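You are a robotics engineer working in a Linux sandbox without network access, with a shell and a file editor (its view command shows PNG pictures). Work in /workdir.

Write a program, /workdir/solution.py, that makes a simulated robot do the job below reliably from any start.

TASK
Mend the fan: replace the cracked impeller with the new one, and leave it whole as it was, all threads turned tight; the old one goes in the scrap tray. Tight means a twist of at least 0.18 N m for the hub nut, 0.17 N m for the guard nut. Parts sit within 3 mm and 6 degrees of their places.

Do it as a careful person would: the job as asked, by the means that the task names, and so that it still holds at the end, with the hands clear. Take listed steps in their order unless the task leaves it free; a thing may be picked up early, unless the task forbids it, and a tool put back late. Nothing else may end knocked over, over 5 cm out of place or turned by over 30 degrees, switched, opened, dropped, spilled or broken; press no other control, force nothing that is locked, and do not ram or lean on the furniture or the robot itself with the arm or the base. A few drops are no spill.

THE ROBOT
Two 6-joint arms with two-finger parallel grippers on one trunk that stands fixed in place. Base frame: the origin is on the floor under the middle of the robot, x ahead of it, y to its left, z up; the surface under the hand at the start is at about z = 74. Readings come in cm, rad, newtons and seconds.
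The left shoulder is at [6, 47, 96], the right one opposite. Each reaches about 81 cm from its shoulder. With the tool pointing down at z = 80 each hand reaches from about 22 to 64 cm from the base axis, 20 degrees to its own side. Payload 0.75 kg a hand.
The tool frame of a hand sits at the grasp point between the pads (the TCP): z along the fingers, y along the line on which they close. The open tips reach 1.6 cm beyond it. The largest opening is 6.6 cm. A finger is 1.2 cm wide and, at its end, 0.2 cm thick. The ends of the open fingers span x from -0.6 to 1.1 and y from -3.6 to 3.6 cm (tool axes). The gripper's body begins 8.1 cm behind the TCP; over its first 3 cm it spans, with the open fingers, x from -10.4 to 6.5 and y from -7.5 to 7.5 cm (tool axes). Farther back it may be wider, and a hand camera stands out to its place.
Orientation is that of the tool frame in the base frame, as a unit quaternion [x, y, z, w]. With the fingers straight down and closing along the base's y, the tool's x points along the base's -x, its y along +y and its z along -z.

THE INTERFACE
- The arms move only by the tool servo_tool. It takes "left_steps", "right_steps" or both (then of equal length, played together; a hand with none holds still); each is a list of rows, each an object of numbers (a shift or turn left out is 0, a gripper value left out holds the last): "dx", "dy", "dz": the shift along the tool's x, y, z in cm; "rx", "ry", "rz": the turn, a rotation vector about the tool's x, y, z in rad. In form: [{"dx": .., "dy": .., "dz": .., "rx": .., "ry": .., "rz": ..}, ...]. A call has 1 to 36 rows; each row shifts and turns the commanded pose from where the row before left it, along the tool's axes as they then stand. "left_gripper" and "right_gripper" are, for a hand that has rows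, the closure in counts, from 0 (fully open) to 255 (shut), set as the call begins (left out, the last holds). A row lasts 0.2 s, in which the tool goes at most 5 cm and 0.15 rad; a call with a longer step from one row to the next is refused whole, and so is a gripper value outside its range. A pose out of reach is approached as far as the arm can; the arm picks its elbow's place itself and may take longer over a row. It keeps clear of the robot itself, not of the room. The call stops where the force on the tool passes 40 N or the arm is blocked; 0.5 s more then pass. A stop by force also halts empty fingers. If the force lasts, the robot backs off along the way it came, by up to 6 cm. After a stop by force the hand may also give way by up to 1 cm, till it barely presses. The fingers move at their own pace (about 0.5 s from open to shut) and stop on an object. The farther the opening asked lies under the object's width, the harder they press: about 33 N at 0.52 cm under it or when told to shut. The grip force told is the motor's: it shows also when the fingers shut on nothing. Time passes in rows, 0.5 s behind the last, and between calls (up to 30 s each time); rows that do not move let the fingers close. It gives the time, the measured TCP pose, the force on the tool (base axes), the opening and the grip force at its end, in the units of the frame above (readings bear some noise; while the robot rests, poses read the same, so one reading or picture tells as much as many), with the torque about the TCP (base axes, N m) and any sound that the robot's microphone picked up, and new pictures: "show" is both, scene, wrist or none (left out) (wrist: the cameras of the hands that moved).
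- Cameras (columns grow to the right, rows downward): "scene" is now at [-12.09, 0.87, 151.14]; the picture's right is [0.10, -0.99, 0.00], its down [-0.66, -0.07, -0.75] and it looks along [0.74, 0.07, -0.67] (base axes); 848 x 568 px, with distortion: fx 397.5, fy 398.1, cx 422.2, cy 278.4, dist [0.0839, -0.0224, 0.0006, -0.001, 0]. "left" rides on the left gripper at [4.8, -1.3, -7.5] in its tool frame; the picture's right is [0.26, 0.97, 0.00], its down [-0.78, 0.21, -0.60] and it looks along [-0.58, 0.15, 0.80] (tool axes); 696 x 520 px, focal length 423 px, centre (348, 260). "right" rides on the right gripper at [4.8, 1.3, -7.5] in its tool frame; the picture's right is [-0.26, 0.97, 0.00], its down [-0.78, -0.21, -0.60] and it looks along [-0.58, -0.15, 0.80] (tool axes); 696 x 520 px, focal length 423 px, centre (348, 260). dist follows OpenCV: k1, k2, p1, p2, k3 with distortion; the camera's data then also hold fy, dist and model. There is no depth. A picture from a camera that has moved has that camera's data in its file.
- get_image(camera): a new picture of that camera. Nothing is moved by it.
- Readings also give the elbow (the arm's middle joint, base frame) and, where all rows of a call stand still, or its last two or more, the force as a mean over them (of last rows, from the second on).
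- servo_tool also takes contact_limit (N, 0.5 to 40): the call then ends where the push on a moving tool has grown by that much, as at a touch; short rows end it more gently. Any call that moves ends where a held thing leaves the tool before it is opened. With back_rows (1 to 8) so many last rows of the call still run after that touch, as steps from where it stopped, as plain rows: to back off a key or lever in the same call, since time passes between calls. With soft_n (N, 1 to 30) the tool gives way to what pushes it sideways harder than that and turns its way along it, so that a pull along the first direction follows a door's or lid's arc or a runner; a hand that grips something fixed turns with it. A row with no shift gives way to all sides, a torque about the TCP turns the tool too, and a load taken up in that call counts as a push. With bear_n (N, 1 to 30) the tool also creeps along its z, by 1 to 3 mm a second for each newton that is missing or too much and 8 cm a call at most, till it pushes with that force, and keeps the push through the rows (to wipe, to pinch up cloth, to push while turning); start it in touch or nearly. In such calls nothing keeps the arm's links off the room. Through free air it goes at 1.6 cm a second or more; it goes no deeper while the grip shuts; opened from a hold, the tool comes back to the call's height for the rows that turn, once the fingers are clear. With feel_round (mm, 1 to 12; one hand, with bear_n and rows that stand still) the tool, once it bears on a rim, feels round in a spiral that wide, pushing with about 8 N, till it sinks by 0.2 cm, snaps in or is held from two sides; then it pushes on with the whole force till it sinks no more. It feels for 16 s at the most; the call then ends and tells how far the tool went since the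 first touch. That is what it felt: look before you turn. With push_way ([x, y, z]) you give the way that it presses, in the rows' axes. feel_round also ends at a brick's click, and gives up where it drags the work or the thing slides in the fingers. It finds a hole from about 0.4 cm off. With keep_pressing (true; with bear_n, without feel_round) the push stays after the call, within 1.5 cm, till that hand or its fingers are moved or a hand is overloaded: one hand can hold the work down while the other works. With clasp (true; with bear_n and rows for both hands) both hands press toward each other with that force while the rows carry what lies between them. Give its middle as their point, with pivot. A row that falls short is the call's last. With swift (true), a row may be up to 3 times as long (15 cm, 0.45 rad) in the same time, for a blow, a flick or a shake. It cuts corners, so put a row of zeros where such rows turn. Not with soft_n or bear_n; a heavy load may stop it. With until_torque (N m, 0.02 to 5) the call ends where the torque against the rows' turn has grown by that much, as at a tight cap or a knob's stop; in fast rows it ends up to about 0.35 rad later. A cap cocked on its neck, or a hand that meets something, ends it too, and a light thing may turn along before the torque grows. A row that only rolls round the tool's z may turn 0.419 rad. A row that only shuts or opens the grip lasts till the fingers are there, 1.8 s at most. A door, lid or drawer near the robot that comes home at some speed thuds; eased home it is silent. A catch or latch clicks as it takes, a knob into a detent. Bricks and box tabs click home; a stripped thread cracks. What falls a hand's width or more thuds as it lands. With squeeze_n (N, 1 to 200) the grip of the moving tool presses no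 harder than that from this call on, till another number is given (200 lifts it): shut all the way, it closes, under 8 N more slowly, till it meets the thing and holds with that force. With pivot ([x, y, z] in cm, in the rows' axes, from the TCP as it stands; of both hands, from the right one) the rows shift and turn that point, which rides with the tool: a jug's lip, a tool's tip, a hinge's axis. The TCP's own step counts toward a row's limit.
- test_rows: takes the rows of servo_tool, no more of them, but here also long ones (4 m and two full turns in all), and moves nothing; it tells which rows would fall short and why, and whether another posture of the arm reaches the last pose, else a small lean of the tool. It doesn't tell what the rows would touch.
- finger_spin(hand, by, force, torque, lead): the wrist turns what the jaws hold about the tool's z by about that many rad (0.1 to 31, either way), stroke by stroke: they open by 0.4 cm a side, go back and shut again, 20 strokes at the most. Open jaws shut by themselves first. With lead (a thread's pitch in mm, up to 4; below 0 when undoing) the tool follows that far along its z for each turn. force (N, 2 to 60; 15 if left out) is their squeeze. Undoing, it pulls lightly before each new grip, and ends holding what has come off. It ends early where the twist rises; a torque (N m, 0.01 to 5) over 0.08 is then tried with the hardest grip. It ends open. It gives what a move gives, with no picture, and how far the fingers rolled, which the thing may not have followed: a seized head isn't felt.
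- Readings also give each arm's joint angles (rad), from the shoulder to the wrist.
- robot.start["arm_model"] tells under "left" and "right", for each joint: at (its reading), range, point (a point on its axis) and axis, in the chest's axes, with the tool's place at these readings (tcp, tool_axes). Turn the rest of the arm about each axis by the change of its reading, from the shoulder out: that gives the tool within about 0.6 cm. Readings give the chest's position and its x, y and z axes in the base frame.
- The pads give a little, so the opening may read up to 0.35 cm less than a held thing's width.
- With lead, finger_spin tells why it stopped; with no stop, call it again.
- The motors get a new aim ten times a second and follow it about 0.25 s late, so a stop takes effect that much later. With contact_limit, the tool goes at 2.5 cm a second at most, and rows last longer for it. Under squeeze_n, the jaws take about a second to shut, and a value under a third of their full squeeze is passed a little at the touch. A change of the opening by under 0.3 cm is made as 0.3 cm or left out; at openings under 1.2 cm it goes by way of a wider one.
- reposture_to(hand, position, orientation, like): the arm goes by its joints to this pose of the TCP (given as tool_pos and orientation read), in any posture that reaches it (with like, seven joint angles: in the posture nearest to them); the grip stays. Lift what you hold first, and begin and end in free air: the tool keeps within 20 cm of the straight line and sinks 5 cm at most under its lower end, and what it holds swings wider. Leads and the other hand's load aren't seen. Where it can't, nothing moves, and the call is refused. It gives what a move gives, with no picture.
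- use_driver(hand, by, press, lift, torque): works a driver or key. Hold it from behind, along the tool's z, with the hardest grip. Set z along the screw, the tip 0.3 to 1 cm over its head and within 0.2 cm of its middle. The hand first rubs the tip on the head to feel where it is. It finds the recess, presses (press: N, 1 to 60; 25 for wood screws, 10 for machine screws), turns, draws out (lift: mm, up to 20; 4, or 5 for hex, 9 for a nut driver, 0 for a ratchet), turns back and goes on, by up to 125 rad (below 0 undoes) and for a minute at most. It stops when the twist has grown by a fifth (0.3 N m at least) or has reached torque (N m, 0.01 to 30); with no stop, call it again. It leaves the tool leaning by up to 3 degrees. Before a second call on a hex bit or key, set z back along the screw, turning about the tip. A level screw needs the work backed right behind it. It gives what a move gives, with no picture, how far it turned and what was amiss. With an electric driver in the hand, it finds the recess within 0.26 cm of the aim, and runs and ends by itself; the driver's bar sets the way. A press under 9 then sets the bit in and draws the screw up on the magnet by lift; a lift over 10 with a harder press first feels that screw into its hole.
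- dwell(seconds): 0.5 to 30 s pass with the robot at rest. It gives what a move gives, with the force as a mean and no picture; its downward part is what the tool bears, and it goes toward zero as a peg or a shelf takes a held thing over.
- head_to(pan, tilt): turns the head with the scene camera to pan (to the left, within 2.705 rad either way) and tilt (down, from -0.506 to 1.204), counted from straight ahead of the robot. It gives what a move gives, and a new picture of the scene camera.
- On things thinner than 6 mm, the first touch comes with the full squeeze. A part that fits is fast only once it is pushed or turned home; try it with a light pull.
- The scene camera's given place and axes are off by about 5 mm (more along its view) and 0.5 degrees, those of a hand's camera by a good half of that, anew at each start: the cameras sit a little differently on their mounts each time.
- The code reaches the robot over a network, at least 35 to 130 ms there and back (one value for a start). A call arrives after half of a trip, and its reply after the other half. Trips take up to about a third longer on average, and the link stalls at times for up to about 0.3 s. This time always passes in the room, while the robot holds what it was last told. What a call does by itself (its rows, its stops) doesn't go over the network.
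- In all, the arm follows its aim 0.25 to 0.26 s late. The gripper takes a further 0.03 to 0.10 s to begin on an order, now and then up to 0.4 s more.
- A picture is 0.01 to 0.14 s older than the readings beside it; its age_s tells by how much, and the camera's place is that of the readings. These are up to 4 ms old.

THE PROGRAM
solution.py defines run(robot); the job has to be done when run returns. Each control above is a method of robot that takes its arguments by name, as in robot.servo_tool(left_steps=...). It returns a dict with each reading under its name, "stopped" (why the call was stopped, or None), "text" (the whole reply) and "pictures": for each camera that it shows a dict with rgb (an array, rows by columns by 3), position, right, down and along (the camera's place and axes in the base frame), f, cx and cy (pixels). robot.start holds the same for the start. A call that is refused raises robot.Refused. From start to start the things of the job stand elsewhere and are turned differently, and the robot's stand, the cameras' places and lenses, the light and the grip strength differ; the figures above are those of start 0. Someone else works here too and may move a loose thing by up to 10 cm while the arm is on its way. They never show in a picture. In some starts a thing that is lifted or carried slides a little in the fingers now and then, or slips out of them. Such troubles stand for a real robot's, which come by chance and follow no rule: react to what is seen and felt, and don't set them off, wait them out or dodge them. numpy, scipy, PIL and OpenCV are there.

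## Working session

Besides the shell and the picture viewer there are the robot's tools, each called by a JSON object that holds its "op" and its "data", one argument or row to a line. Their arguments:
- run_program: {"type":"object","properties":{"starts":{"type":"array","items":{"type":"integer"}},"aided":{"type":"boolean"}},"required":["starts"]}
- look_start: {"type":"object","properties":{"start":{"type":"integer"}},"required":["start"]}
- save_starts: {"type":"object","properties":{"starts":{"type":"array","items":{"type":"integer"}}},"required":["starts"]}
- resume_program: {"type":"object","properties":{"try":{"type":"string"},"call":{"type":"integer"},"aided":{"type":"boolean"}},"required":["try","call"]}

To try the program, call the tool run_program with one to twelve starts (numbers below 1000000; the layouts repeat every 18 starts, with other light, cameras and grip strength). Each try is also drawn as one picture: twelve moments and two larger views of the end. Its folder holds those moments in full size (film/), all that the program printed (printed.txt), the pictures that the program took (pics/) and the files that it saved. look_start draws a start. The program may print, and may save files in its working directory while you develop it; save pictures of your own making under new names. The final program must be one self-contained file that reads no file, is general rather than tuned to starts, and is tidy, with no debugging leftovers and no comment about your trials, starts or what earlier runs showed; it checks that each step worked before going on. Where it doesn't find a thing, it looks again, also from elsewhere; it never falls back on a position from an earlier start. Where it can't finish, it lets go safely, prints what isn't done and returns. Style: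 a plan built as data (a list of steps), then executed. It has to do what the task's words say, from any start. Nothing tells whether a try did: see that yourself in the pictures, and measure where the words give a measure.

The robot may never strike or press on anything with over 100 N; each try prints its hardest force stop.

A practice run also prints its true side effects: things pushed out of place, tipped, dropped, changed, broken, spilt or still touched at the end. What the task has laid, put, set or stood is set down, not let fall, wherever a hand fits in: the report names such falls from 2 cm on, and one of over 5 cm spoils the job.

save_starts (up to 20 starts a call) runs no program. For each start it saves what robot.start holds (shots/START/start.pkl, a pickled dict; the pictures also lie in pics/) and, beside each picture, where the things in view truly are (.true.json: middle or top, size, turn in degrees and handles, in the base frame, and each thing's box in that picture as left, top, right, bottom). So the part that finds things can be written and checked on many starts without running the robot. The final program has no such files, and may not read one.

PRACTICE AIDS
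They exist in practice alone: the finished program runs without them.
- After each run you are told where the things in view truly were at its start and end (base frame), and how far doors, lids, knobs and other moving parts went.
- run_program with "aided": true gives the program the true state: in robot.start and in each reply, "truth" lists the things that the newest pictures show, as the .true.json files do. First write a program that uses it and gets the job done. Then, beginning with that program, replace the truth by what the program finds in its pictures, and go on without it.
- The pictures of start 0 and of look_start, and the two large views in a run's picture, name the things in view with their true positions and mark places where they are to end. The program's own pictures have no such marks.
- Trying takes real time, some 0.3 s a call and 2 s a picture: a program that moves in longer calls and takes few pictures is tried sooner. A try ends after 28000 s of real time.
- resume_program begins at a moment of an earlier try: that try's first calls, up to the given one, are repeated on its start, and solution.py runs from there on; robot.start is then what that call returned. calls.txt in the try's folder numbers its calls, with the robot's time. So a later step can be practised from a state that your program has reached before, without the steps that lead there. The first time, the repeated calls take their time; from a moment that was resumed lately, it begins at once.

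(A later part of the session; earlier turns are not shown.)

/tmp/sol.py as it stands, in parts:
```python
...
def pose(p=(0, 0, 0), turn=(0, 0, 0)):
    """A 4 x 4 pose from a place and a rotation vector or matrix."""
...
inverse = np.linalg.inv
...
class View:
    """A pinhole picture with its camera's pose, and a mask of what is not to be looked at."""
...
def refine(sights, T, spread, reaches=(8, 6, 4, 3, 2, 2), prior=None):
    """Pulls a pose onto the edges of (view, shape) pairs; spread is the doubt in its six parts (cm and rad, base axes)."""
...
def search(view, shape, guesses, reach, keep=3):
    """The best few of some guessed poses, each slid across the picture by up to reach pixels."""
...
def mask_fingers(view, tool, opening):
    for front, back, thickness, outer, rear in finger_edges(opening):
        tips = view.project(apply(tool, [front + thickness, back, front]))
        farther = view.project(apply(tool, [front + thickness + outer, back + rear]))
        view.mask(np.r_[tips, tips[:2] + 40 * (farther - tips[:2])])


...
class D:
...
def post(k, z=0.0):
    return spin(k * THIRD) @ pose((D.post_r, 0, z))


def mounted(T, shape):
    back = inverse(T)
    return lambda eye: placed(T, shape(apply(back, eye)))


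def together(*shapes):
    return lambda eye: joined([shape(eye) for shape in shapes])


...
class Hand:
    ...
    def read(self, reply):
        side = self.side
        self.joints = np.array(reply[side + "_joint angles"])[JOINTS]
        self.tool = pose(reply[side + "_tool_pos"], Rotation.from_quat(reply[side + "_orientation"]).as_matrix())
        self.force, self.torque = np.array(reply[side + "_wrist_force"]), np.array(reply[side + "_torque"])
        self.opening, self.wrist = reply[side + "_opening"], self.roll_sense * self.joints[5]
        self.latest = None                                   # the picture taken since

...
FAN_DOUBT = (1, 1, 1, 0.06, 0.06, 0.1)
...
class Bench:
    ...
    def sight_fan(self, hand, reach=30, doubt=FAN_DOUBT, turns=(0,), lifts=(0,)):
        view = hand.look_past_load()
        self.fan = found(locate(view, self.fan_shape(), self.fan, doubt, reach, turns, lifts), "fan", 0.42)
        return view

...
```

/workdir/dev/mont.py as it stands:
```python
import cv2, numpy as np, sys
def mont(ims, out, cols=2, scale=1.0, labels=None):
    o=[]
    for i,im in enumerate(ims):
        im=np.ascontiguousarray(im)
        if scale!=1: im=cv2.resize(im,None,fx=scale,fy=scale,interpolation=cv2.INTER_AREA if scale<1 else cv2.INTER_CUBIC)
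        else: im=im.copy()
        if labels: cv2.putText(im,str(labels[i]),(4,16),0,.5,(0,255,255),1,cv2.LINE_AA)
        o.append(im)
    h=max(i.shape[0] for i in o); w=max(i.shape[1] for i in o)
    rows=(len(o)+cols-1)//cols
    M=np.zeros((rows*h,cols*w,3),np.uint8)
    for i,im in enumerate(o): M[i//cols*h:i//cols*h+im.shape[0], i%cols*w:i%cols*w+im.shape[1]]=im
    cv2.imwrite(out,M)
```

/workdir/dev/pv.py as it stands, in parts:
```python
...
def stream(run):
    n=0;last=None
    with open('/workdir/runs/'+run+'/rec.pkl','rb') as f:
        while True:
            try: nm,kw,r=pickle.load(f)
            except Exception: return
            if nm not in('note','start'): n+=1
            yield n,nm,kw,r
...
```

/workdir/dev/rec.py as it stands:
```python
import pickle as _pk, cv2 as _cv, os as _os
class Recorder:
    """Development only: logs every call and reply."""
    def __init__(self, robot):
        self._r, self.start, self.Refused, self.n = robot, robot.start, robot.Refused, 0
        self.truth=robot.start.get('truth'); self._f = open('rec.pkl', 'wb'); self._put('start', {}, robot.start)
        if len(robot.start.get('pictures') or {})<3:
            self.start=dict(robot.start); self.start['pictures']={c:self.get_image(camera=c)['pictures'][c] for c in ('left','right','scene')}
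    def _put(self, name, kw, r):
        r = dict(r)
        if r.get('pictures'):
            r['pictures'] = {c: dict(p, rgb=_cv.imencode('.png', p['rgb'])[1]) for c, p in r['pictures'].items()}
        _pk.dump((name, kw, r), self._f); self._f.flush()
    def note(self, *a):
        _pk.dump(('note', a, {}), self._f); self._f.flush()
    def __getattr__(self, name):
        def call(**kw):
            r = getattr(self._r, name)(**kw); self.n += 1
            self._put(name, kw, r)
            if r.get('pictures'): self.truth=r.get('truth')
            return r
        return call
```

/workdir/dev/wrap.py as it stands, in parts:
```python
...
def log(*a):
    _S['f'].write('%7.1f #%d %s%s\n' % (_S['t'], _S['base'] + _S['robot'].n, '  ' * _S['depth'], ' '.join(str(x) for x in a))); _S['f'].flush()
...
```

```bash
cd /workdir && cat src/p2*.py; cat dev/tw.py dev/xb.py; cat mk2.sh; cat dev/wrap.py
```

```text
# ---------------------------------------------------------------- fitting outlines to pictures

# Points along an outline: place, tangent, outward direction, the radius of a wire (0 for an edge),
# what tells the inside from the outside, and a weight.
Outline = namedtuple("Outline", "points tangents outward radius kind weight")
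ANY, BLUE, RED, WHITE, DARK = range(5)


def outline(points, tangents, outward=None, radius=0.0, kind=ANY, weight=1.0):
    ones = np.ones(len(points))
    outward = np.zeros(3) if outward is None else outward
    return Outline(points, tangents * ones[:, None], outward * ones[:, None], radius * ones,
                   (kind * ones).astype(int), weight * ones)


def joined(parts):
    return Outline(*(np.concatenate(field) for field in zip(*parts)))


def only(edges, keep):
    return Outline(*(field[keep] for field in edges))


def placed(T, edges):
    R = T[:3, :3]
    return edges._replace(points=apply(T, edges.points), tangents=edges.tangents @ R.T, outward=edges.outward @ R.T)


def circle(r, z, count=40, **how):
    a = (np.arange(count) + 0.5) * 2 * np.pi / count
    out = np.c_[np.cos(a), np.sin(a), 0 * a]
    return outline(r * out + z * UP, np.cross(UP, out), out, **how)


def line(a, b, count, **how):
    a, b = np.array(a, float), np.array(b, float)
    return outline(a + (b - a) * ((np.arange(count) + 0.5) / count)[:, None], (b - a) / length(b - a), **how)


def drum(eye, r, bottom, top, count=40, **how):
    """The silhouette of an upright cylinder's two rims, seen from above."""
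    rim = circle(r, top, count, **how)
    rim.points[rim.outward @ eye > r, 2] = bottom
    return rim


def behind(eye, points, r, bottom, top, centre=(0, 0)):
    """Which points an upright cylinder hides from the eye."""
    hidden = np.zeros(len(points), bool)
    for z in np.linspace(bottom, top, 7):
        along = (z - points[:, 2]) / (eye[2] - points[:, 2])
        crossing = points + (eye - points) * along[:, None]
        hidden |= (along > 1e-3) & (np.linalg.norm(crossing[:, :2] - centre, axis=1) < r)
    return hidden


class View:
    """A pinhole picture with its camera's pose, and a mask of what is not to be looked at."""

    def __init__(self, picture, camera):
        self.camera, self.f, self.rgb = camera, picture["f"], picture["rgb"]
        self.centre = np.array([picture["cx"], picture["cy"]]) - 0.5
        tone = cv2.GaussianBlur(np.sqrt(self.rgb.astype(np.float32) + 4), (0, 0), 0.8)
        r, g, b = cv2.split(tone)
        total = r + g + b
        self.tone = tone
        self.insides = cv2.merge([30 * (b - r) / total, 45 * (r - g) / total, 0.5 * b + 15 * (b - r) / total, -total / 3])
        self.masked = np.zeros(tone.shape[:2], np.uint8)
        self.masked[:4] = self.masked[-4:] = self.masked[:, :4] = self.masked[:, -4:] = 1

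    def local(self, points):
        return (points - self.camera[:3, 3]) @ self.camera[:3, :3]

    def project(self, points):
        d = self.local(points)
        return self.centre + self.f * d[..., :2] / np.maximum(d[..., 2:], 0.5)

    def rays(self, pixels):
        pixels = np.atleast_2d(pixels)
        return np.c_[(pixels - self.centre) / self.f, np.ones(len(pixels))] @ self.camera[:3, :3].T

    def on_plane(self, pixels, z):
        rays = self.rays(pixels)
        return self.camera[:3, 3] + rays * ((z - self.camera[2, 3]) / rays[:, 2:])

    def mask(self, pixels, margin=6):
        hull = cv2.convexHull(np.round(pixels).astype(np.int32))
        cv2.fillConvexPoly(self.masked, hull, 1)
        cv2.polylines(self.masked, [hull], True, 1, 2 * margin)

    def sees(self, points):
        x, y = np.clip(np.round(self.project(points)).astype(int), 0, np.array(self.masked.shape[::-1]) - 1).T
        return (self.masked[y, x] == 0) & (self.local(points)[:, 2] > 2)

    def trace(self, shape, T, clip=True):
        """The outline of a shape at pose T, with its pixels, their outward normals and the wires' half widths."""
        edges = placed(T, shape(apply(inverse(T), self.camera[:3, 3])))
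        edges = only(edges, self.sees(edges.points) if clip else self.local(edges.points)[:, 2] > 2)
        pixels = self.project(edges.points)
        along = self.project(edges.points + 0.01 * edges.tangents) - pixels
        normals = along[:, ::-1] * [1, -1] / (np.linalg.norm(along, axis=1)[:, None] + 1e-9)
        normals[((self.project(edges.points + 0.01 * edges.outward) - pixels) * normals).sum(1) < 0] *= -1
        return edges, pixels, normals, edges.radius * self.f / self.local(edges.points)[:, 2]

    def profiles(self, shape, T, reach):
        """How much the picture looks like the outline at each offset across it, from 0 to 1."""
        edges, pixels, normals, half = self.trace(shape, T)
        if not len(pixels):
            return edges, normals, np.zeros(3), np.zeros((0, 3))
        pad = 2 * int(half.max()) + 4
        steps = np.arange(-2 * reach - pad, 2 * reach + pad + 1) / 2
        beside = (normals[:, ::-1] * [1, -1])[:, None, None] * np.array([-1.5, 0, 1.5])[:, None]
        grid = (pixels[:, None, None] + normals[:, None, None] * steps[:, None, None] + beside).astype(np.float32)
        grid = grid.reshape(len(pixels), -1, 2)

        def slope(image):
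            values = cv2.remap(image, grid, None, cv2.INTER_LINEAR, borderMode=cv2.BORDER_REPLICATE)
            return np.gradient(values.reshape(len(pixels), len(steps), 3, -1).mean(2), axis=1)

        rows, index = np.arange(len(pixels))[:, None], np.arange(pad, len(steps) - pad)
        inward, width = -slope(self.insides)[rows[:, 0], :, np.maximum(edges.kind - 1, 0)], np.round(2 * half).astype(int)[:, None]
        wire = np.sqrt(np.maximum(inward[rows, index + width], 0) * np.maximum(-inward[rows, index - width], 0))
        strength = np.where(width > 0, wire, np.maximum(inward[rows, index], 0))
        strength = np.where(edges.kind[:, None] == ANY, np.linalg.norm(slope(self.tone)[rows, index], axis=2), strength)
        return edges, normals, steps[index], strength / (strength + 0.2)

    def match(self, shape, T, reach):
        """For each point of the outline: the offset to the picture's edge, its weight, and its slope by the pose."""
        edges, normals, steps, strength = self.profiles(shape, T, reach + 1)
        rows = np.arange(len(normals))
        best = (strength * np.exp(-0.25 * (steps / reach) ** 2))[:, 1:-1].argmax(1) + 1
        before, peak, after = (strength[rows, best + k] for k in (-1, 0, 1))
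        offset = steps[best] + 0.25 * np.clip((before - after) / np.minimum(before - 2 * peak + after, -1e-9), -2, 2)
        d = self.local(edges.points)
        pull = np.c_[normals, -(normals * d[:, :2]).sum(1) / d[:, 2]] * (self.f / d[:, 2:]) @ self.camera[:3, :3].T
        return offset, np.clip(2.5 * peak - 0.4, 0, 1), edges.weight, np.c_[pull, np.cross(edges.points - T[:3, 3], pull)]


Fit = namedtuple("Fit", "pose support count")


def refine(sights, T, spread, reaches=(8, 6, 4, 3, 2, 2), prior=None):
    """Pulls a pose onto the edges of (view, shape) pairs; spread is the doubt in its six parts (cm and rad, base axes)."""
    prior = T if prior is None else prior
    doubt = 1 / np.square(spread)
    for reach in reaches:
        offset, clear, weight, slope = (np.concatenate(x) for x in zip(*(v.match(s, T, reach) for v, s in sights)))
        step, known = np.zeros(6), difference(T, prior)
        for scale in (0.6 * reach, 0.4 * reach, 0.25 * reach, 0.25 * reach):
            w = clear * weight / (1 + ((offset - slope @ step) / scale) ** 2) / max(1, reach / 3)
            step = np.linalg.solve(slope.T @ (slope * w[:, None]) + np.diag(doubt), slope.T @ (w * offset) - doubt * known)
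        T = nudged(T, step)
    agree = clear * (np.abs(offset - slope @ step) < 1.2)
    return Fit(T, float((agree * weight).sum() / (weight.sum() + 1e-9)), len(offset))


def search(view, shape, guesses, reach, keep=3):
    """The best few of some guessed poses, each slid across the picture by up to reach pixels."""
    blur = 1.5
    slopes = [np.concatenate([cv2.Sobel(cv2.GaussianBlur(image, (0, 0), blur), -1, *order) / 8
                              for image in (view.tone.mean(2, keepdims=True).repeat(2, 2), view.insides)], axis=2)[..., 1:]
              for order in ((1, 0), (0, 1))]
    shifts = np.stack(np.meshgrid(*[np.arange(-reach, reach + 1, 3)] * 2), -1)
    limit = np.array(view.masked.shape[::-1]) - 1
    found = []
    for T in guesses:
        edges, pixels, normals, half = view.trace(shape, T, clip=False)
        near = np.all((pixels > -reach) & (pixels < limit + reach), axis=1)
        normals[(half > 0) & (np.arange(len(half)) % 2 > 0)] *= -1
        pixels = pixels + normals * np.where(half > 0, np.maximum(half, blur), 0)[:, None]
        edges, pixels, normals = only(edges, near), pixels[near], normals[near]
        x, y = np.moveaxis(np.clip(np.round(pixels).astype(int) + shifts[:, :, None], 0, limit), -1, 0)
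        slope = slopes[0][y, x, edges.kind] * normals[:, 0] + slopes[1][y, x, edges.kind] * normals[:, 1]
        strength = np.where(edges.kind == ANY, np.abs(slope), np.maximum(-slope, 0))
        score = ((strength / (strength + 0.15) - 0.2) * (view.masked[y, x] == 0)) @ edges.weight
        peaks = np.argwhere(score == ndimage.maximum_filter(score, 5))
        for i, j in sorted(peaks, key=lambda ij: -score[tuple(ij)])[:keep]:
            middle = edges.points.mean(0) if len(pixels) else T[:3, 3]
            there = view.on_plane(view.project(middle) + shifts[i, j], middle[2])[0]
            found.append((score[i, j], pose(there - middle) @ T))
    return [T for _, T in sorted(found, key=lambda f: -f[0])[:keep]]


def locate(view, shape, guess, spread, reach=30, turns=(0,), lifts=(0,)):
    """Finds a shape near a guessed pose: a coarse search, then the refinement that the edges bear out best."""
    guesses = [lifted(guess, dz) @ spin(a) for a in turns for dz in lifts]
    fits = [refine([(view, shape)], T, spread) for T in [guess] + search(view, shape, guesses, reach)]
    return max(fits, key=lambda fit: (fit.support - 0.2) * fit.count)


def discs(view):
    """The even, round patches of a picture: the middle of each, and its longer radius."""
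    blurred = cv2.GaussianBlur(view.tone, (0, 0), 1.0)
    rough = np.sqrt(sum(cv2.Sobel(blurred, -1, *order) ** 2 for order in ((1, 0), (0, 1))).mean(2)) / 8
    found = []
    for level in (0.04, 0.06, 0.09, 0.13, 0.2):
        even = cv2.morphologyEx(np.uint8(rough < level), cv2.MORPH_OPEN, cv2.getStructuringElement(cv2.MORPH_ELLIPSE, (5, 5)))
        for contour in cv2.findContours(even, cv2.RETR_LIST, cv2.CHAIN_APPROX_NONE)[0]:
            if 60 < len(contour) < 500:
                middle, axes, _ = cv2.fitEllipse(contour)
                oval = abs(cv2.contourArea(contour) - np.pi / 4 * np.prod(axes)) < 0.03 * np.prod(axes) and max(axes) < 3 * min(axes)
                if oval and all(length(other - middle) > 3 for other, _ in found):
                    found.append((np.array(middle), max(axes) / 2 + 2.5))
    return found


def rank(view, edges, poses):
    """How well an outline runs along the picture's edges and wires, at each of many poses."""
    slope = (cv2.Sobel(view.tone, -1, 1, 0) + 1j * cv2.Sobel(view.tone, -1, 0, 1)) / 8
    grain, energy = (ndimage.gaussian_filter(x.mean(2), 2.0) for x in (slope ** 2, np.abs(slope) ** 2))
    grain = -grain / (energy + 0.02) * (view.masked == 0)
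    scores = []
    for some in np.array_split(poses, len(poses) // 500 + 1):
        pixels, ahead = (view.project(points @ some[:, :3, :3].transpose(0, 2, 1) + some[:, None, :3, 3])
                         for points in (edges.points, edges.points + 0.01 * edges.tangents))
        x, y = np.moveaxis(np.clip(np.round(pixels).astype(int), 0, np.array(grain.shape[::-1]) - 1), -1, 0)
        scores.append((grain[y, x] * np.exp(-2j * np.angle((ahead - pixels) @ (1, 1j)))).real @ edges.weight)
    return np.concatenate(scores)


def tumbled(view, shape, top, place):
    """Fits a shape that may be tilted in any way; the middle of its top, at this height over its foot, shows at a place."""
    eye, edges, chance = view.camera[:3, 3], shape(200 * UP), np.random.default_rng(0)

    def poses(x):                                            # tilt (2), heading, distance, shift (3)
        T = np.tile(np.eye(4), (len(x), 1, 1))
        T[:, :3, :3] = (Rotation.from_rotvec(x[:, :3] * (1, 1, 0)) * Rotation.from_rotvec(x[:, :3] * UP)).as_matrix()
        T[:, :3, 3] = place + x[:, 3:4] * (place - eye) + x[:, 4:] - top * T[:, :3, 2]
        return T

    x = chance.uniform(-1, 1, (12000, 7)) * (1.2, 1.2, np.pi, 0.15, 0.1, 0.1, 0.1)
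    for spread in (1, 0.6, 0.3):
        best = x[np.argsort(-rank(view, edges, poses(x)))[:20]]
        x = np.r_[best, best.repeat(100, 0) + spread * chance.normal(size=(2000, 7)) * (0.07, 0.07, 0.2, 0.02, 0.07, 0.07, 0.07)]
    return max((refine([(view, shape)], T, (1, 1, 1, 0.1, 0.1, 0.1)) for T in poses(best[:5])), key=lambda fit: fit.support)


# ---------------------------------------------------------------- the hand's fingers and camera

FINGER_TIP = 1.755


def finger_edges(opening):
    """For each finger: the two corners of its tip, and the directions in which its edges run back."""
    for side in (-1, 1):
        y = side * (opening / 2 - 0.01)
        yield (np.array([0.727, y, FINGER_TIP]), np.array([-0.251, y, FINGER_TIP]), np.array([0, side * 0.213, 0]),
               np.array([0.207, side * 0.419, -1]), np.array([-0.343, side * 0.092, -1]))


def fingers(opening):
    parts = []
    for front, back, thickness, outer, rear in finger_edges(opening):
        parts += [line(front, back, 16), line(back + 0.1 * rear, back + 2 * rear, 25),
                  line(front + thickness + 0.1 * outer, front + thickness + 2 * outer, 25)]
    return lambda eye: joined(parts)


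def mask_fingers(view, tool, opening):
    for front, back, thickness, outer, rear in finger_edges(opening):
        tips = view.project(apply(tool, [front + thickness, back, front]))
        farther = view.project(apply(tool, [front + thickness + outer, back + rear]))
        view.mask(np.r_[tips, tips[:2] + 40 * (farther - tips[:2])])


def hand_points(opening):
    """Points on the outside of the fingers, the gripper's body and the wrist."""
    points = [corner + back * way for front, rear_tip, thickness, outer, rear in finger_edges(opening) for back in (0, 1, 2, 4, 6, 8)
              for corner, way in ((front + thickness, outer), (rear_tip, rear))]
    body = product(np.linspace(-10.4, 6.5, 7), np.linspace(-7.5, 7.5, 6), (-8.1, -11))
    return np.array(points + list(body) + list(product((-5, 0, 5), (-5, 0, 5), (-15, -20))))
_TW = []
_stroke = Job.stroke
def _stroke2(self, nut, by, shut=True):
    t = _stroke(self, nut, by, shut); _TW.append((np.degrees(nut.slack), t)); return t
Job.stroke = _stroke2
def phase(job, nut):
    t = _truth(nut.name, nut.pose); fr = _truth('fan frame', job.fan)
    return '%d' % ((t['yaw'] - fr['yaw'] - 120 * job.nuts.index(nut)) % 45) if t and fr else '?'
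def turn(job, k, slack, limit=np.inf, show=0.16):
    _TW.clear(); nut = job.nuts[k]; t = job.set_nut(nut, slack * DEGREE, limit)
    print('n%d[%s]%.0f/%s' % (k, ' '.join('%.0f:%.0f' % (s, 100 * w) for s, w in _TW if w > show), np.degrees(nut.slack), phase(job, nut)), end=' ')
    return t
def save(job): save_state(job, 21); print('@%d' % (_S['base'] + job.robot.n), end=' ')
def final(job, order, both=True):
    print('\n   ', end='')
    for k in order: turn(job, k, -19, 0.4, 0.2)
    if both:
        print('\n    back', end=' ')
        for k in order[:2]:
            turn(job, k, 35, 0.3, 0.3) if 0 else (turn(job, k, 0, show=1), turn(job, k, 35, 0.25, 0.2), turn(job, k, 0, show=1))
        turn(job, order[2], 0, show=1); turn(job, order[2], 35, 0.25, 0.2)
    print('\n   ', end='')
    for k in order: turn(job, k, 13, show=1)
def experiment(job, plan):
    for k in range(3):
        job.unscrew(job.nuts[k]); job.screw_on(k)
    for leader, radius, twist in ((2, 1.6, 0), (0, 1.6, 0.12), (1, 2.3, 0), (2, 1.1, 0.12)):
        a, b = (leader + 1) % 3, (leader + 2) % 3
        print('\nlead', leader, radius, twist, end=': ')
        for k in (a, b, leader):
            job.push_guard(k)
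            if turn(job, k, 13, 0.42) > 0.42: print('BLOCKED', end=' '); turn(job, k, np.degrees(job.nuts[k].slack) + 20, show=1); break
        else:
            job.wind_guard(1, radius, twist); final(job, (b, leader, a), twist == 0)
            job.wind_guard(-1, radius, twist)
        for k in (leader, b, a):
            job.push_guard(k)
            if turn(job, k, 320, 0.5, 0.2) > 0.5: print('STUCK'); return
    print('\ngauge', end=' ')
    for j in (0, 1):
        job.push_guard(j, 1); turn(job, j - 1 if j else 2, 0); print('\n  ', end='')
        turn(job, j, 150, 0.3, 0.12); turn(job, j, 300, 0.3, 0.12); print('\n  ', end='')
        turn(job, j - 1 if j else 2, 320); job.push_guard(j); turn(job, j, 320)
    print()
#!/bin/bash
# mk2.sh [-r RUN/state.pkl] [-s STOP] [extra.py] : development build;  mk2.sh final : the real file
cd /workdir
real() { first=1; for f in src/p[1-9]*.py; do [ $first = 1 ] || printf '\n\n'; first=0; cat $f; done; }
if [ "$1" = final ]; then real > solution.py; else
R=None; S=None
while getopts r:s: o; do case $o in r) R="'$OPTARG'";; s) S=$OPTARG;; esac; done; shift $((OPTIND-1))
{ cat dev/rec.py; real; echo "RESUME, STOP = $R, $S"; cat dev/wrap.py "$@"; } > solution.py; fi
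python3 -c "import solution"


# ---- development only: logging, checkpoints, resuming
import pickle, os, sys, time, traceback, functools
np.set_printoptions(precision=2, suppress=True, linewidth=250)
_S = dict(robot=None, job=None, depth=0, t=0.0, base=0, f=None)
def log(*a):
    _S['f'].write('%7.1f #%d %s%s\n' % (_S['t'], _S['base'] + _S['robot'].n, '  ' * _S['depth'], ' '.join(str(x) for x in a))); _S['f'].flush()
def _short(x):
    if isinstance(x, Part): return x.name + (str(_S['job'].nuts.index(x)) if x in _S['job'].nuts else '')
    if isinstance(x, Hand): return x.side[0].upper()
    if isinstance(x, Job): return ''
    if isinstance(x, np.ndarray): return '%s@%.0f' % (x[:3, 3], np.degrees(heading(x))) if x.shape == (4, 4) else str(x) if x.size < 8 else 'arr'
    if isinstance(x, (float, np.floating)): return '%.2f' % x
    if isinstance(x, (tuple, list)): return '(' + ','.join(_short(y) for y in x[:6]) + ')'
    if isinstance(x, (View, np.bool_, bool)) or callable(x): return str(x) if not isinstance(x, View) and not callable(x) else '.'
    return str(x)
def traced(cls, name, after=None, enter=True):
    fn = getattr(cls, name, None)
    if fn is None: return
    @functools.wraps(fn)
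    def wrapped(*a, **k):
        head = name + ' ' + ' '.join(_short(x) for x in a) + ' ' + ' '.join('%s=%s' % (n, _short(x)) for n, x in k.items())
        if enter: log(head)
        _S['depth'] += 1
        try: r = fn(*a, **k)
        except Exception as e:
            if not getattr(e, 'logged', 0): log('!!', name, repr(e), '' if isinstance(e, Trouble) else traceback.format_exc()[-900:])
            e.logged = 1; raise
        finally: _S['depth'] -= 1
        if after: log('=' if enter else head + ' =', after(r, *a))
        return r
    setattr(cls, name, wrapped)
def _truth(name, T):
    tr = _S['robot'].truth or []
    c = [t for t in tr if t['name'].endswith(name) and 'centre' in t]
    return min(c, key=lambda t: length(np.array(t['centre'][:2]) - T[:2, 3])) if c and T is not None else None
def _partinfo(part):
    job = _S['job']; t = _truth(part.name, part.pose); fr = _truth('fan frame', job.fan); s = _short(part.pose)
    if 'nut' in part.name:
        s += ' ang %.0f slack %.0f' % (np.degrees(part.angle), np.degrees(part.slack))
        if t and fr and part.fitted:
            s += ' angerr %.0f' % wrap(np.degrees(part.angle + heading(part.seat)) - (t['yaw'] - fr['yaw']), 360)
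        elif t: s += ' headerr %.0f' % wrap(np.degrees(heading(part.pose)) - t['yaw'] - 90, 360)
    return s + (' true %s y%s t%s' % (t['centre'], t['yaw'], t['tilt']) if t else '')
def _faninfo():
    job = _S['job']; fr = _truth('fan frame', job.fan)
    return _short(job.fan) + ' tilt %.1f' % np.degrees(np.arccos(min(1, job.fan[2, 2]))) + (' true %s y%s t%s' % (fr['centre'][:2], fr['yaw'] + 90, fr['tilt']) if fr else '')
def _hs(h): return 'p %s F %s w %.2f' % (h.tool[:3, 3], h.force, h.opening)
_read = Hand.read
def _read2(self, reply):
    _read(self, reply); _S['t'] = reply['time_s']; extra = reply.get('text', '').split('head pan')[-1].split('\n', 1)[1:]
    if _S['job'] and (reply.get('stopped') or extra): log('REPLY', reply.get('stopped'), extra, _hs(self))
Hand.read = _read2
_look = Hand.look
def _look2(self):
    v = _look(self); f = sys._getframe(1); names = []
    while f and len(names) < 3:
        if f.f_code.co_name not in ('wrapped', 'look_past_load'): names.append(f.f_code.co_name)
        f = f.f_back
    self.robot.note('pic', '/'.join(names[::-1]), v.camera, self.tool, self.opening); return v
Hand.look = _look2
_found = found
def found(fit, what, *a, **k):
    _S['fit'] = 'sup %.2f n%d' % (fit.support, fit.count)
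    try: return _found(fit, what, *a, **k)
    except Trouble: log('!! fit', what, _S['fit'], _short(fit.pose)); raise
for _n in dir(Job):
    if _n.startswith('_') or _n in ('carry_out', 'attempt', 'fan_shape', 'grasp', 'grip_height', 'check_grip', 'views', 'travel', 'rest', 'loose', 'relief', 'usual_grip', 'coming_hold', 'look_round', 'place_in_tray') or not callable(getattr(Job, _n)): continue
    if _n == 'sight_fan': traced(Job, _n, lambda r, j, *a: _S['fit'] + ' ' + _faninfo(), False)
    elif _n == 'sight': traced(Job, _n, lambda r, j, h, p, *a: _S['fit'] + ' ' + _partinfo(p) + ' off %s' % (inverse(h.tool) @ p.pose)[:3, 3], False)
    elif _n == 'sight_load': traced(Job, _n, lambda r, j, h: _S['fit'] + ' held %s tilt %.1f w %.2f' % (_short(h.held), np.degrees(np.arccos(min(1, (h.tool @ h.held)[2, 2]))), h.opening), False)
    elif _n == 'stroke': traced(Job, _n, lambda r, j, nut, *a: 'tw %.2f ang %.0f slack %.0f F %s' % (r, np.degrees(nut.angle), np.degrees(nut.slack), j.left.force), False)
    elif _n in ('creep', 'lift', 'set_nut', 'seek', 'spot_any_fan', 'drive_home'): traced(Job, _n, lambda r, *a: _short(r))
    elif _n in ('parking_spot', 'handy_turn', 'suspects'): traced(Job, _n, lambda r, *a: _short(r), False)
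    elif _n == 'inspect': traced(Job, _n, lambda r, j, h, p, T: 'None' if r is None else _short(r) + ' axis %s' % r[:3, 2])
    elif _n in ('hunt', 'choose_grip'): traced(Job, _n, lambda r, j, h, p: _partinfo(p) + ' axis %s hold %s' % (p.pose[:3, 2], None if p.hold is None else (p.hold[:3, 2], (p.pose @ p.hold)[:3, 2])))
    elif _n == 'find_tray': traced(Job, _n, lambda r, j: _short(j.tray) + str(_truth('tray', j.tray) and _truth('tray', j.tray)['centre']))
    else: traced(Job, _n)
traced(Hand, 'tap', lambda r, h, *a: '%s %s' % (r, _hs(h)), False)
for _n in ('lower', 'pull'): traced(Hand, _n, lambda r, h, *a: '%s %s' % (r, _hs(h)), False)
for _n in ('poise', 'settle'): traced(Hand, _n, lambda r, h, T, *a: 'miss %s lag %s' % (difference(T, h.tool)[:3], h.lag[:3]), False)
traced(Hand, 'travel', lambda r, h, *a: _hs(h), False)
_PLAIN = (np.ndarray, float, int, bool, type(None), np.floating, np.bool_, str)
def _pack(x, job):
    if isinstance(x, Part): return ('__part', job.parts.index(x))
    if isinstance(x, dict): return ('__dict', [(_pack(k, job), _pack(v, job)) for k, v in x.items()])
    if isinstance(x, (list, set)): return ('__' + type(x).__name__, [_pack(v, job) for v in x])
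    return x
def _unpack(x, job):
    if isinstance(x, tuple) and x and isinstance(x[0], str):
        if x[0] == '__part': return job.parts[x[1]]
        if x[0] == '__dict': return {_unpack(k, job): _unpack(v, job) for k, v in x[1]}
        if x[0] == '__list': return [_unpack(v, job) for v in x[1]]
        if x[0] == '__set': return {_unpack(v, job) for v in x[1]}
    return x
def _owners(job): return [job, job.left, job.right] + job.parts
def save_state(job, index):
    skip = {'latest', 'robot', 'left', 'right', 'nuts', 'parts', 'guard', 'hub_nut', 'old', 'new', 'kind', 'name', 'seat', 'is_nut'} | set(Kind._fields)
    st = [{k: _pack(v, job) for k, v in o.__dict__.items() if k not in skip} for o in _owners(job)]
    n = _S['base'] + job.robot.n
    pickle.dump((index, n, st), open('state_%02d_%d.pkl' % (index, n), 'wb'))
import re, glob
NUMBER = int((re.search(r'start(\d+)', os.getcwd()) or [0, 0])[1])
def _resume_file():
    """RESUME is RUN/state.pkl, or 'RUNNUMBER:STEP' (the first checkpoint of that step in that run of this start)"""
    if ':' not in RESUME: return '/workdir/runs/' + RESUME
    number, step = RESUME.split(':')
    return min(glob.glob('/workdir/runs/%s_start%d/state_%02d_*.pkl' % (number, NUMBER, int(step))), key=lambda f: int(f.split('_')[-1][:-4]))
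def run(robot):
    _S['robot'] = robot = Recorder(robot); _S['f'] = open('log.txt', 'w'); t0 = time.process_time()
    _S['job'] = job = Job(robot); first = 0
    if RESUME:
        first, _S['base'], st = pickle.load(open(_resume_file(), 'rb'))
        _S['base'] -= 0
        for o, d in zip(_owners(job), st): o.__dict__.update({k: _unpack(v, job) for k, v in d.items()})
    def hook(index, step):
        def hooked(job, *a):
            save_state(job, index); log('==== STEP', index, PLAN[index][0])
            if index == STOP: raise SystemExit
            return getattr(job, step.__name__)(*a)
        return hooked
    plan = [(text, hook(i, step), *a) for i, (text, step, *a) in enumerate(PLAN)][first:]
    try:
        if 'experiment' in globals(): experiment(job, plan)
        else: job.carry_out(plan)
    except SystemExit: pass
    except Exception: log(traceback.format_exc()); print(traceback.format_exc()[-700:])
    print('t %.0f calls %d cpu %.0f' % (_S['t'], _S['base'] + robot.n, time.process_time() - t0))
```

```bash
cd /workdir && cat dev/rec.py dev/ld.py dev/pv.py; ls runs | tail -30; ls runs/056*; cat runs/056*/printed.txt; cat runs/055*/printed.txt; nproc; python3 -c "import mujoco" 
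```

```text
import pickle as _pk, cv2 as _cv, os as _os
class Recorder:
    """Development only: logs every call and reply."""
    def __init__(self, robot):
        self._r, self.start, self.Refused, self.n = robot, robot.start, robot.Refused, 0
        self.truth=robot.start.get('truth'); self._f = open('rec.pkl', 'wb'); self._put('start', {}, robot.start)
        if len(robot.start.get('pictures') or {})<3:
            self.start=dict(robot.start); self.start['pictures']={c:self.get_image(camera=c)['pictures'][c] for c in ('left','right','scene')}
    def _put(self, name, kw, r):
        r = dict(r)
        if r.get('pictures'):
            r['pictures'] = {c: dict(p, rgb=_cv.imencode('.png', p['rgb'])[1]) for c, p in r['pictures'].items()}
        _pk.dump((name, kw, r), self._f); self._f.flush()
    def note(self, *a):
        _pk.dump(('note', a, {}), self._f); self._f.flush()
    def __getattr__(self, name):
        def call(**kw):
            r = getattr(self._r, name)(**kw); self.n += 1
            self._put(name, kw, r)
            if r.get('pictures'): self.truth=r.get('truth')
            return r
        return call
import pickle, cv2, glob, numpy as np
np.set_printoptions(precision=2, suppress=True, linewidth=200)
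def load(run, decode=True):
    d = glob.glob(f'/workdir/runs/{int(run):03d}_*')[0] if str(run).isdigit() else run
    out=[]
    with open(d+'/rec.pkl','rb') as f:
        while True:
            try: e=pickle.load(f)
            except Exception: break
            if decode:
                for p in (e[2].get('pictures') or {}).values(): p['rgb']=cv2.imdecode(p['rgb'],1)
            out.append(e)
    return out
"""python3 dev/pv.py RUNDIR n1,n2,.. [-c crop] : pictures by call number (or lo-hi)"""
import sys,argparse; sys.path.insert(0,'/workdir/dev')
import pickle,cv2,numpy as np
from mont import *
def stream(run):
    n=0;last=None
    with open('/workdir/runs/'+run+'/rec.pkl','rb') as f:
        while True:
            try: nm,kw,r=pickle.load(f)
            except Exception: return
            if nm not in('note','start'): n+=1
            yield n,nm,kw,r
if __name__=='__main__':
    a=argparse.ArgumentParser();a.add_argument('run');a.add_argument('sel');a.add_argument('-c',default='0,340,100,600');a.add_argument('-s',type=float,default=1);a.add_argument('-n',type=int,default=3);a.add_argument('-g',type=float,default=0.75);a.add_argument('-b',type=int,default=0)
    a=a.parse_args();want=set()
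    for x in a.sel.split(','):
        lo,_,hi=x.partition('-');want|=set(range(int(lo),int(hi or lo)+1))
    y0,y1,x0,x1=map(int,a.c.split(','));ims=[];labs=[]
    for n,nm,kw,r in stream(a.run):
        if n+a.b in want:
            for c,p in (r.get('pictures') or {}).items():
                im=cv2.imdecode(p['rgb'],1)[:,:,::-1]
                im=cv2.resize(im,(x1-x0,y1-y0)) if c=='scene' and a.c=='0,340,100,600' else im[y0:y1,x0:x1]
                ims.append((255*(im/255.)**a.g).astype(np.uint8));labs.append('#%d %s'%(n+a.b,c))
    mont(ims,'/workdir/v/a.png',a.n,a.s,labs)
051_start9
052_start0
052_start1
052_start10
053_start20
053_start21
053_start22
053_start23
053_start24
053_start25
053_start26
053_start27
053_start29
053_start30
053_start31
053_start32
054_start20
054_start23
054_start26
054_start27
054_start28
054_start29
054_start31
054_start32
054_start33
054_start34
054_start35
054_start36
055_start31
056_start31
calls.txt
film
film.png
log.txt
pics
printed.txt
rec.pkl
solution.py

lead 2 1.6 0: n0[]11/31 n1[]13/31 n2[]16/35 
   n1[-7:31 -9:53]-9/8 n2[-3:25 -5:43]-5/15 n0[-8:22 -12:30 -14:32 -16:31 -17:38 -18:39 -19:32]-20/0 
    back n1[]1/18 n1[26:42]24/41 n1[]0/17 n2[]-1/19 n2[24:39]23/42 n2[]-1/19 n0[]1/20 n0[]35/9 
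   n1[]13/30 n2[]13/32 n0[]12/30 n2[24:40 25:51]25/44 STUCK
t 2703 calls 1759 cpu 38
@1178 
lead 2 (13, 13) 16: n0[]13/10 n1[]13/35 n2[24:25]16/37 
   n1[-6:23 -9:25 -13:26 -15:37 -17:41 -18:46]-16/6 n2[-10:29 -14:33 -17:40]-16/6 n0[12:21 9:48]8/5 
   n1[]13/34 n2[]13/35 n0[]13/9 n2[]318/26 n1[]320/27 n0[]319/1 
lead 0 (12, 12) 14: n1[]13/35 n2[]13/36 n0[]12/10 
   n2[-6:23 -9:35 -12:38 -12:46]-10/13 n0[12:29 7:24]-17/26 n1[-7:25 -10:30 -13:39 -14:42]-12/10 
   n2[]13/36 n0[]14/11 n1[]13/35 n0[]319/1 n2[]320/28 n1[]319/25 
lead 1 (13, 13) 19: n2[]11/34 n0[]12/9 n1[]19/40 
   n0[]-18/24 n1[-4:22 -10:36 -13:53]-11/10 n2[-3:33 -6:43]-5/18 
   n0[]11/8 n1[]13/34 n2[]14/36 n1[25:29 28:37 29:40 30:33]320/26 n0[]319/2 n2[]319/28 
lead 2 (13, 13) 16: n0[]13/9 n1[]14/34 n2[]17/38 
   n1[-7:26 -9:31 -11:39 -12:44]-10/11 n2[-3:25 -5:43]-5/17 n0[]-17/26 
   n1[]14/35 n2[]13/36 n0[]12/9 n2[]319/27 n1[]320/26 n0[]318/0 
t 4565 calls 3337 cpu 78
2
```

```bash
cd /workdir && python3 -c "
try:
    import mujoco; print('ok', mujoco.__version__)
except Exception as e: print(repr(e))
"; which gcc g++ cc; python3 -c "
try:
    import numba; print('numba')
except Exception as e: print(repr(e))"; grep -n "sight .*guard nut" runs/056_start31/log.txt | awk '$2>"#1390"' | cut -c1-170 | sed -n 1,12p
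```

```text
ok 3.10.0
ModuleNotFoundError("No module named 'numba'")
7: 1458.9 #934       sight  L guard nut0  = sup 0.77 n36 [42.    6.63 84.7 ]@-95 ang -1852 slack 235 angerr 1 true [41.9, 6.3, 85.8] y177.0 t0 off [0.11 0.1  4.01]
9: 1465.1 #937       sight  L guard nut0  = sup 0.74 n36 [42.01  6.64 84.71]@-95 ang -1853 slack 234 angerr 0 true [41.9, 6.3, 85.8] y177.0 t0 off [-0.08  0.06  4.47]
12: 1471.2 #940       sight  L guard nut0  = sup 0.61 n31 [41.98  6.62 84.6 ]@-95 ang -1853 slack 234 angerr 0 true [41.9, 6.3, 85.8] y177.0 t0 off [0.16 0.24 3.26]
14: 1477.4 #943       sight  L guard nut0  = sup 0.61 n36 [42.03  6.6  84.64]@-95 ang -1853 slack 234 angerr 0 true [41.9, 6.3, 85.8] y177.0 t0 off [0.16 0.02 3.23]
16: 1483.6 #946       sight  L guard nut0  = sup 0.68 n36 [42.08  6.6  84.69]@-95 ang -1853 slack 234 angerr 0 true [41.9, 6.3, 85.8] y177.0 t0 off [-0.15 -0.04  3.3 ]
21: 1491.8 #949         sight  L guard nut0  = sup 0.59 n36 [42.03  6.62 84.75]@-125 ang -1523 slack 564 angerr 1 true [41.9, 6.3, 85.9] y146.0 t0 off [-0.31 -0.11  3.36]
23: 1495.1 #951         sight  L guard nut0  = sup 0.63 n36 [42.01  6.61 84.73]@-126 ang -1523 slack 564 angerr 1 true [41.9, 6.3, 85.9] y146.0 t0 off [-0.1  -0.09  3.22]
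27: 1503.6 #954         sight  L guard nut0  = sup 0.63 n36 [42.    6.56 84.79]@-159 ang -1196 slack 891 angerr -0 true [41.9, 6.2, 85.9] y114.0 t0 off [-0.05 -0.06  3.01
31: 1512.0 #957         sight  L guard nut0  = sup 0.70 n36 [42.04  6.6  84.94]@172 ang -866 slack 1221 angerr 1 true [41.9, 6.2, 86.0] y83.0 t0 off [-0.15 -0.03  2.96]
35: 1520.1 #960         sight  L guard nut0  = sup 0.64 n36 [41.96  6.57 84.93]@140 ang -538 slack 1549 angerr -0 true [41.9, 6.2, 86.1] y52.0 t0 off [-0.05  0.01  2.97]
39: 1528.7 #963         sight  L guard nut0  = sup 0.61 n34 [42.01  6.58 85.06]@111 ang -207 slack 1880 angerr 2 true [41.9, 6.2, 86.2] y21.0 t0 off [0.06 0.07 3.03]
43: 1536.9 #966         sight  L guard nut0  = sup 0.66 n35 [41.98  6.59 85.14]@79 ang 120 slack 2207 angerr 0 true [41.9, 6.2, 86.3] y-10.0 t0 off [-0.07  0.02  2.94]which: no gcc in (/usr/local/sbin:/usr/local/bin:/usr/sbin:/usr/bin:/sbin:/bin)
which: no g++ in (/usr/local/sbin:/usr/local/bin:/usr/sbin:/usr/bin:/sbin:/bin)
which: no cc in (/usr/local/sbin:/usr/local/bin:/usr/sbin:/usr/bin:/sbin:/bin)
```

```bash
cd /workdir && python3 dev/pv.py 056_start31 1418-1424 -b 926 -c 0,520,0,696 -n 2 && python3 - <<'E'
import pickle,sys
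sys.path.insert(0,'dev')
from pv import stream
for n,nm,kw,r in stream('056_start31'):
    if nm=='note' and 1410<n+926<1440: print(n+926,kw[1])
E
```

```text
1412 wind_guard/leave_knob/sight_fan
1414 set_nut/straddle/sight_fan
1417 straddle/centre/sight
1420 straddle/centre/sight
1428 set_nut/creep/sight
1430 set_nut/creep/sight
1432 set_nut/release/sight
1435 set_nut/straddle/sight_fan
1438 straddle/centre/sight
```

View /workdir/v/a.png

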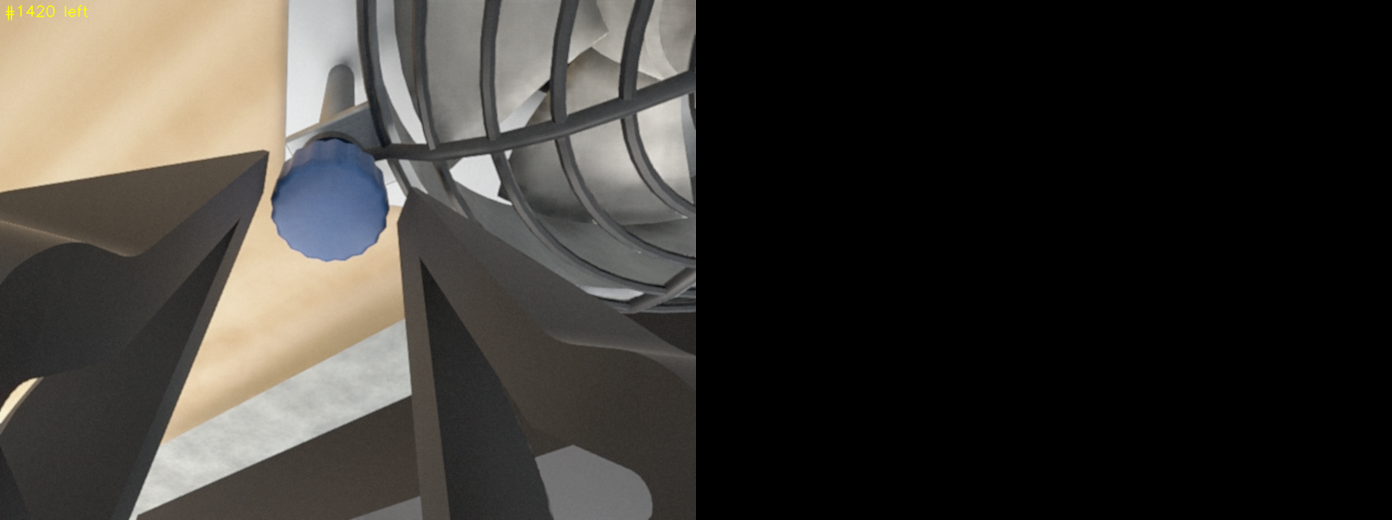

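```bash
cd /workdir && ls -d runs/03[5-8]* runs/043* runs/049*; tail -n 22 runs/036*/printed.txt | cut -c1-400; echo; tail -n 12 runs/038*/printed.txt | cut -c1-400
```

```text
runs/035_start10
runs/036_start10
runs/037_start10
runs/038_start10
runs/043_start10
runs/049_start10
  tap [0. 0.] [-0.07  0.07] -0.22 3.9 
hole [-0.07  0.07] [ 0.1   0.01 11.02]
0 stroke [ 0.06  0.07 10.93] [0.3 1.8 2.5] 0.05
  pull [ 0.07  0.07 10.93] [ 1.7 -0.5  1.1]
  pull [ 0.08  0.08 10.94] [ 4.1 -1.6 -3.5]
  pull [ 0.17  0.25 10.96] [ 2.8 -1.7 -8.7]
  nut [ 0.06 -0.01 11.  ] [([39.5, 32.2, 86.2], -141.0, 0)]
1 stroke [ 0.04  0.11 10.91] [-0.8  0.5  0. ] 0.10
  nut [ 0.07 -0.01 10.88] [([39.5, 32.2, 86.1], -110.0, 0)]
2 stroke [-0.03  0.01 10.77] [0.3 1.1 3.2] 0.03
  nut [ 0.07 -0.01 10.79] [([39.5, 32.2, 86.0], -79.0, 0)]
3 stroke [ 0.08  0.1  10.62] [-1.9  1.2  3.9] 0.07
  nut [ 0.07 -0.01 10.7 ] [([39.5, 32.2, 85.9], -48.0, 0)]
22:2 46:6 70:2 93:6 117:7 140:7 164:6 187:3 210:6 234:3 258:4 281:4 305:3 328:9
4 stroke [-0.02  0.07 10.5 ] [ 0.7  0.3 -0.4] 0.09
  nut [ 0.05 -0.02 10.64] [([39.5, 32.2, 85.8], -16.0, 0)]
23:6 46:7 70:8 93:5 117:7 140:7 163:10 186:5 211:7 234:4 257:4 281:-1 304:7 328:4
5 stroke [ 0.03  0.06 10.43] [-1.1  1.6 -0.4] 0.04
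  nut [ 0.03 -0.01 10.57] [([39.4, 32.2, 85.7], 17.0, 0)]
22:4 45:4 69:7 92:3 116:4 140:0 163:11 186:28
6 stroke [-0.25 -0.03 10.42] [ 2.2 -2.3 -1.4] 0.28
  nut [ 0.07 -0.01 10.48] [([39.4, 32.2, 85.7], -168.0, 0)]

  nut 10.13 [([46.2, 24.9, 85.2], 26.0)]
4 stroke [-1.2  0.   1.2] 0.04
  nut 10.04 [([46.2, 24.9, 85.1], 57.0)]
13:4 28:4 43:8 57:6 71:4 85:5 99:7 114:1 128:9 142:10 157:7 171:6 185:5 199:6 214:9 228:6 243:3 257:8 271:2 286:5 300:6 314:6 328:7
5 stroke [-1.2  1.3 -0.4] 0.07
  nut 9.92 [([46.2, 24.9, 85.0], 89.0)]
13:6 28:6 42:5 57:6 71:3 85:8 99:5 114:7 128:11 142:7 157:7 171:4 185:15 188:19 191:21 193:24 196:27 199:34
6 stroke [-1.2  0.2  0.7] 0.34
  nut 9.86 [([46.2, 24.9, 85.0], -110.0)]
roll 0 -0.6973487757711401
roll 1 -2.79176545029536
roll 2 1.396173354544434
```

```bash
cd /workdir && python3 - <<'E'
import re,glob
# twist profiles round passed corners (slack 15..300) with a peak over 0.25
cnt=0
for f in sorted(glob.glob('runs/05[3-5]_*/log.txt')):
    seq=[];cur=None
    for l in open(f):
        m=re.search(r'stroke  guard nut(\d) (\S+).*tw (\S+) ang (\S+) slack (\S+)',l)
        if m: seq.append((int(m[1]),float(m[2]),float(m[3]),int(m[5])))
    i=0
    while i<len(seq)-8:
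        k,by,tw,s=seq[i]
        w=seq[max(0,i-4):i+7]
        if tw>0.27 and tw==max(x[2] for x in w) and all(x[0]==k and x[1]*by>0 and abs(x[1])<0.2 for x in w) and s>18 and cnt<16 and w[-1][2]<0.15:
            print(f[5:16],k,'+' if by>0 else '-',' '.join('%d:%.0f'%(x[3],100*x[2]) for x in w)); cnt+=1; i+=6
        i+=1
E
```

```text
053_start20 1 + 10:5 14:3 17:3 26:22 29:43 33:30 35:8 44:7 53:8 62:-0 71:2
053_start21 1 + 10:5 13:5 17:1 26:23 29:47 33:17 37:10 46:8 55:8 64:7 74:5
053_start22 1 + 26:28 29:33 30:37 30:39 30:54 31:42 31:30 30:31 29:38 29:46 33:13
053_start23 1 + 10:7 14:2 17:6 26:24 30:46 33:12 42:6 52:5 61:8 70:9 80:2
053_start24 1 + 17:6 26:22 29:30 33:30 32:41 33:31 35:6 45:8 54:5 63:3 72:7
053_start25 1 + 13:5 17:7 25:19 29:36 32:38 32:21 36:11 45:3 54:8 64:6 73:8
053_start26 1 + 10:10 13:8 17:8 26:21 29:46 33:43 33:12 42:11 51:4 60:9 69:10
053_start27 1 + 10:11 13:10 16:7 26:26 29:54 34:9 42:9 52:2 61:8 70:10 79:6
053_start29 1 + 26:25 31:26 30:38 31:40 31:44 34:8 42:9 51:6 60:8 69:6 78:2
053_start29 0 + 13:10 17:9 26:5 35:6 44:35 48:9 56:6 66:3 75:8 84:4 93:3
053_start30 1 + 14:9 17:4 26:23 30:38 32:47 33:14 42:6 52:2 60:8 70:6 79:4
053_start31 1 + 26:21 29:34 31:34 31:42 31:47 33:13 42:5 52:2 61:7 69:5 79:7
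053_start32 1 + 10:6 13:6 17:8 25:23 30:46 33:12 42:9 52:6 60:4 70:6 79:8
053_start32 0 + 13:11 16:4 25:6 34:4 43:30 47:10 56:4 65:6 74:6 84:11 93:4
054_start20 1 + 10:9 14:7 17:8 26:24 29:47 34:7 43:5 51:5 61:6 70:6 79:1
054_start20 0 + 14:6 17:4 26:4 35:2 44:31 48:4 56:3 65:6 75:10 84:9 93:7
```

```bash
cd /workdir && cat > dev/gm.py <<'E'
"""offline: guard offset relative to the nuts in recorded pictures"""
import sys,re,pickle,glob; sys.path.insert(0,'/workdir/dev')
import numpy as np, cv2
exec(''.join(open(f).read()+'\n' for f in sorted(glob.glob('/workdir/src/p[1-6]*.py'))))
from pv import stream
np.set_printoptions(precision=3,suppress=True,linewidth=200)
def pics(run, want, base=0):
    last=None
    for n,nm,kw,r in stream(run):
        if nm=='get_image' and 'left' in r.get('pictures',{}): last=r['pictures']['left']
        if nm=='note' and last is not None and want(n+base,kw[1]):
            p=dict(last,rgb=cv2.imdecode(last['rgb'],1)); v=View(p,kw[2]); mask_fingers(v,kw[3],kw[4]); yield n+base,kw[1],v
def fanlog(run):
    out={}
    for l in open('/workdir/runs/%s/log.txt'%run):
        m=re.search(r'#(\d+) +sight_fan.*n\d+ \[(.*?)\]@(\S+)',l)
        if m: out[int(m[1])]=pose([float(x) for x in m[2].split()],(0,0,np.radians(float(m[3]))))
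    return out
def offset(view, fan, slacks=(0,0,0)):
    nuts=together(*(mounted(post(k,D.nut_seat+s/3600),guard_nut) for k,s in enumerate(slacks)))
    fan=refine([(view,together(plate,guard,nuts))],fan,FAN_DOUBT,(12,8,6,4,3,2,2)).pose
    g=refine([(view,guard)],fan,(.3,.3,1e-3,1e-5,1e-5,.03),(4,3,2,2))
    ts=[]
    for k,s in enumerate(slacks):
        T=fan@post(k,D.nut_seat+s/3600)
        f=refine([(view,guard_nut)],T,(.3,.3,1e-3,1e-5,1e-5,1e-5),(4,3,2,2))
        d=(inverse(f.pose)@g.pose@post(k))[:2,3]
        ts.append(d if f.count>20 and f.support>.6 else d*np.nan)
    return np.array(ts),g.support
if __name__=='__main__':
    for run in sorted(glob.glob('/workdir/runs/054*')):
        run=run.split('/')[-1]; fans=fanlog(run)
        for n,tag,v in pics(run,lambda n,t:'find_fan' in t):
            if n in fans:
                ts,s=offset(v,fans[n]); print(run,n,'u',ts[:,0],'t',ts[:,1],'%.2f'%s); break
E
python3 dev/gm.py
```

```text
054_start20 14 u [0.052   nan 0.013] t [-0.027    nan  0.034] 0.66
054_start23 14 u [0.062   nan   nan] t [-0.003    nan    nan] 0.73
054_start26 14 u [  nan 0.019   nan] t [   nan -0.049    nan] 0.64
054_start27 14 u [0.046   nan   nan] t [-0.007    nan    nan] 0.67
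054_start28 14 u [  nan   nan 0.024] t [  nan   nan 0.028] 0.68
054_start29 14 u [  nan 0.022   nan] t [   nan -0.029    nan] 0.70
054_start31 14 u [0.084   nan   nan] t [0.014   nan   nan] 0.60
054_start32 14 u [  nan   nan 0.029] t [  nan   nan 0.044] 0.64
054_start33 14 u [  nan   nan 0.082] t [  nan   nan 0.052] 0.65
054_start34 14 u [0.045   nan   nan] t [-0.03   nan   nan] 0.73
054_start35 14 u [-0.242  0.028    nan] t [-0.125 -0.21     nan] 0.37
054_start36 14 u [0.087   nan   nan] t [-0.016    nan    nan] 0.75
```

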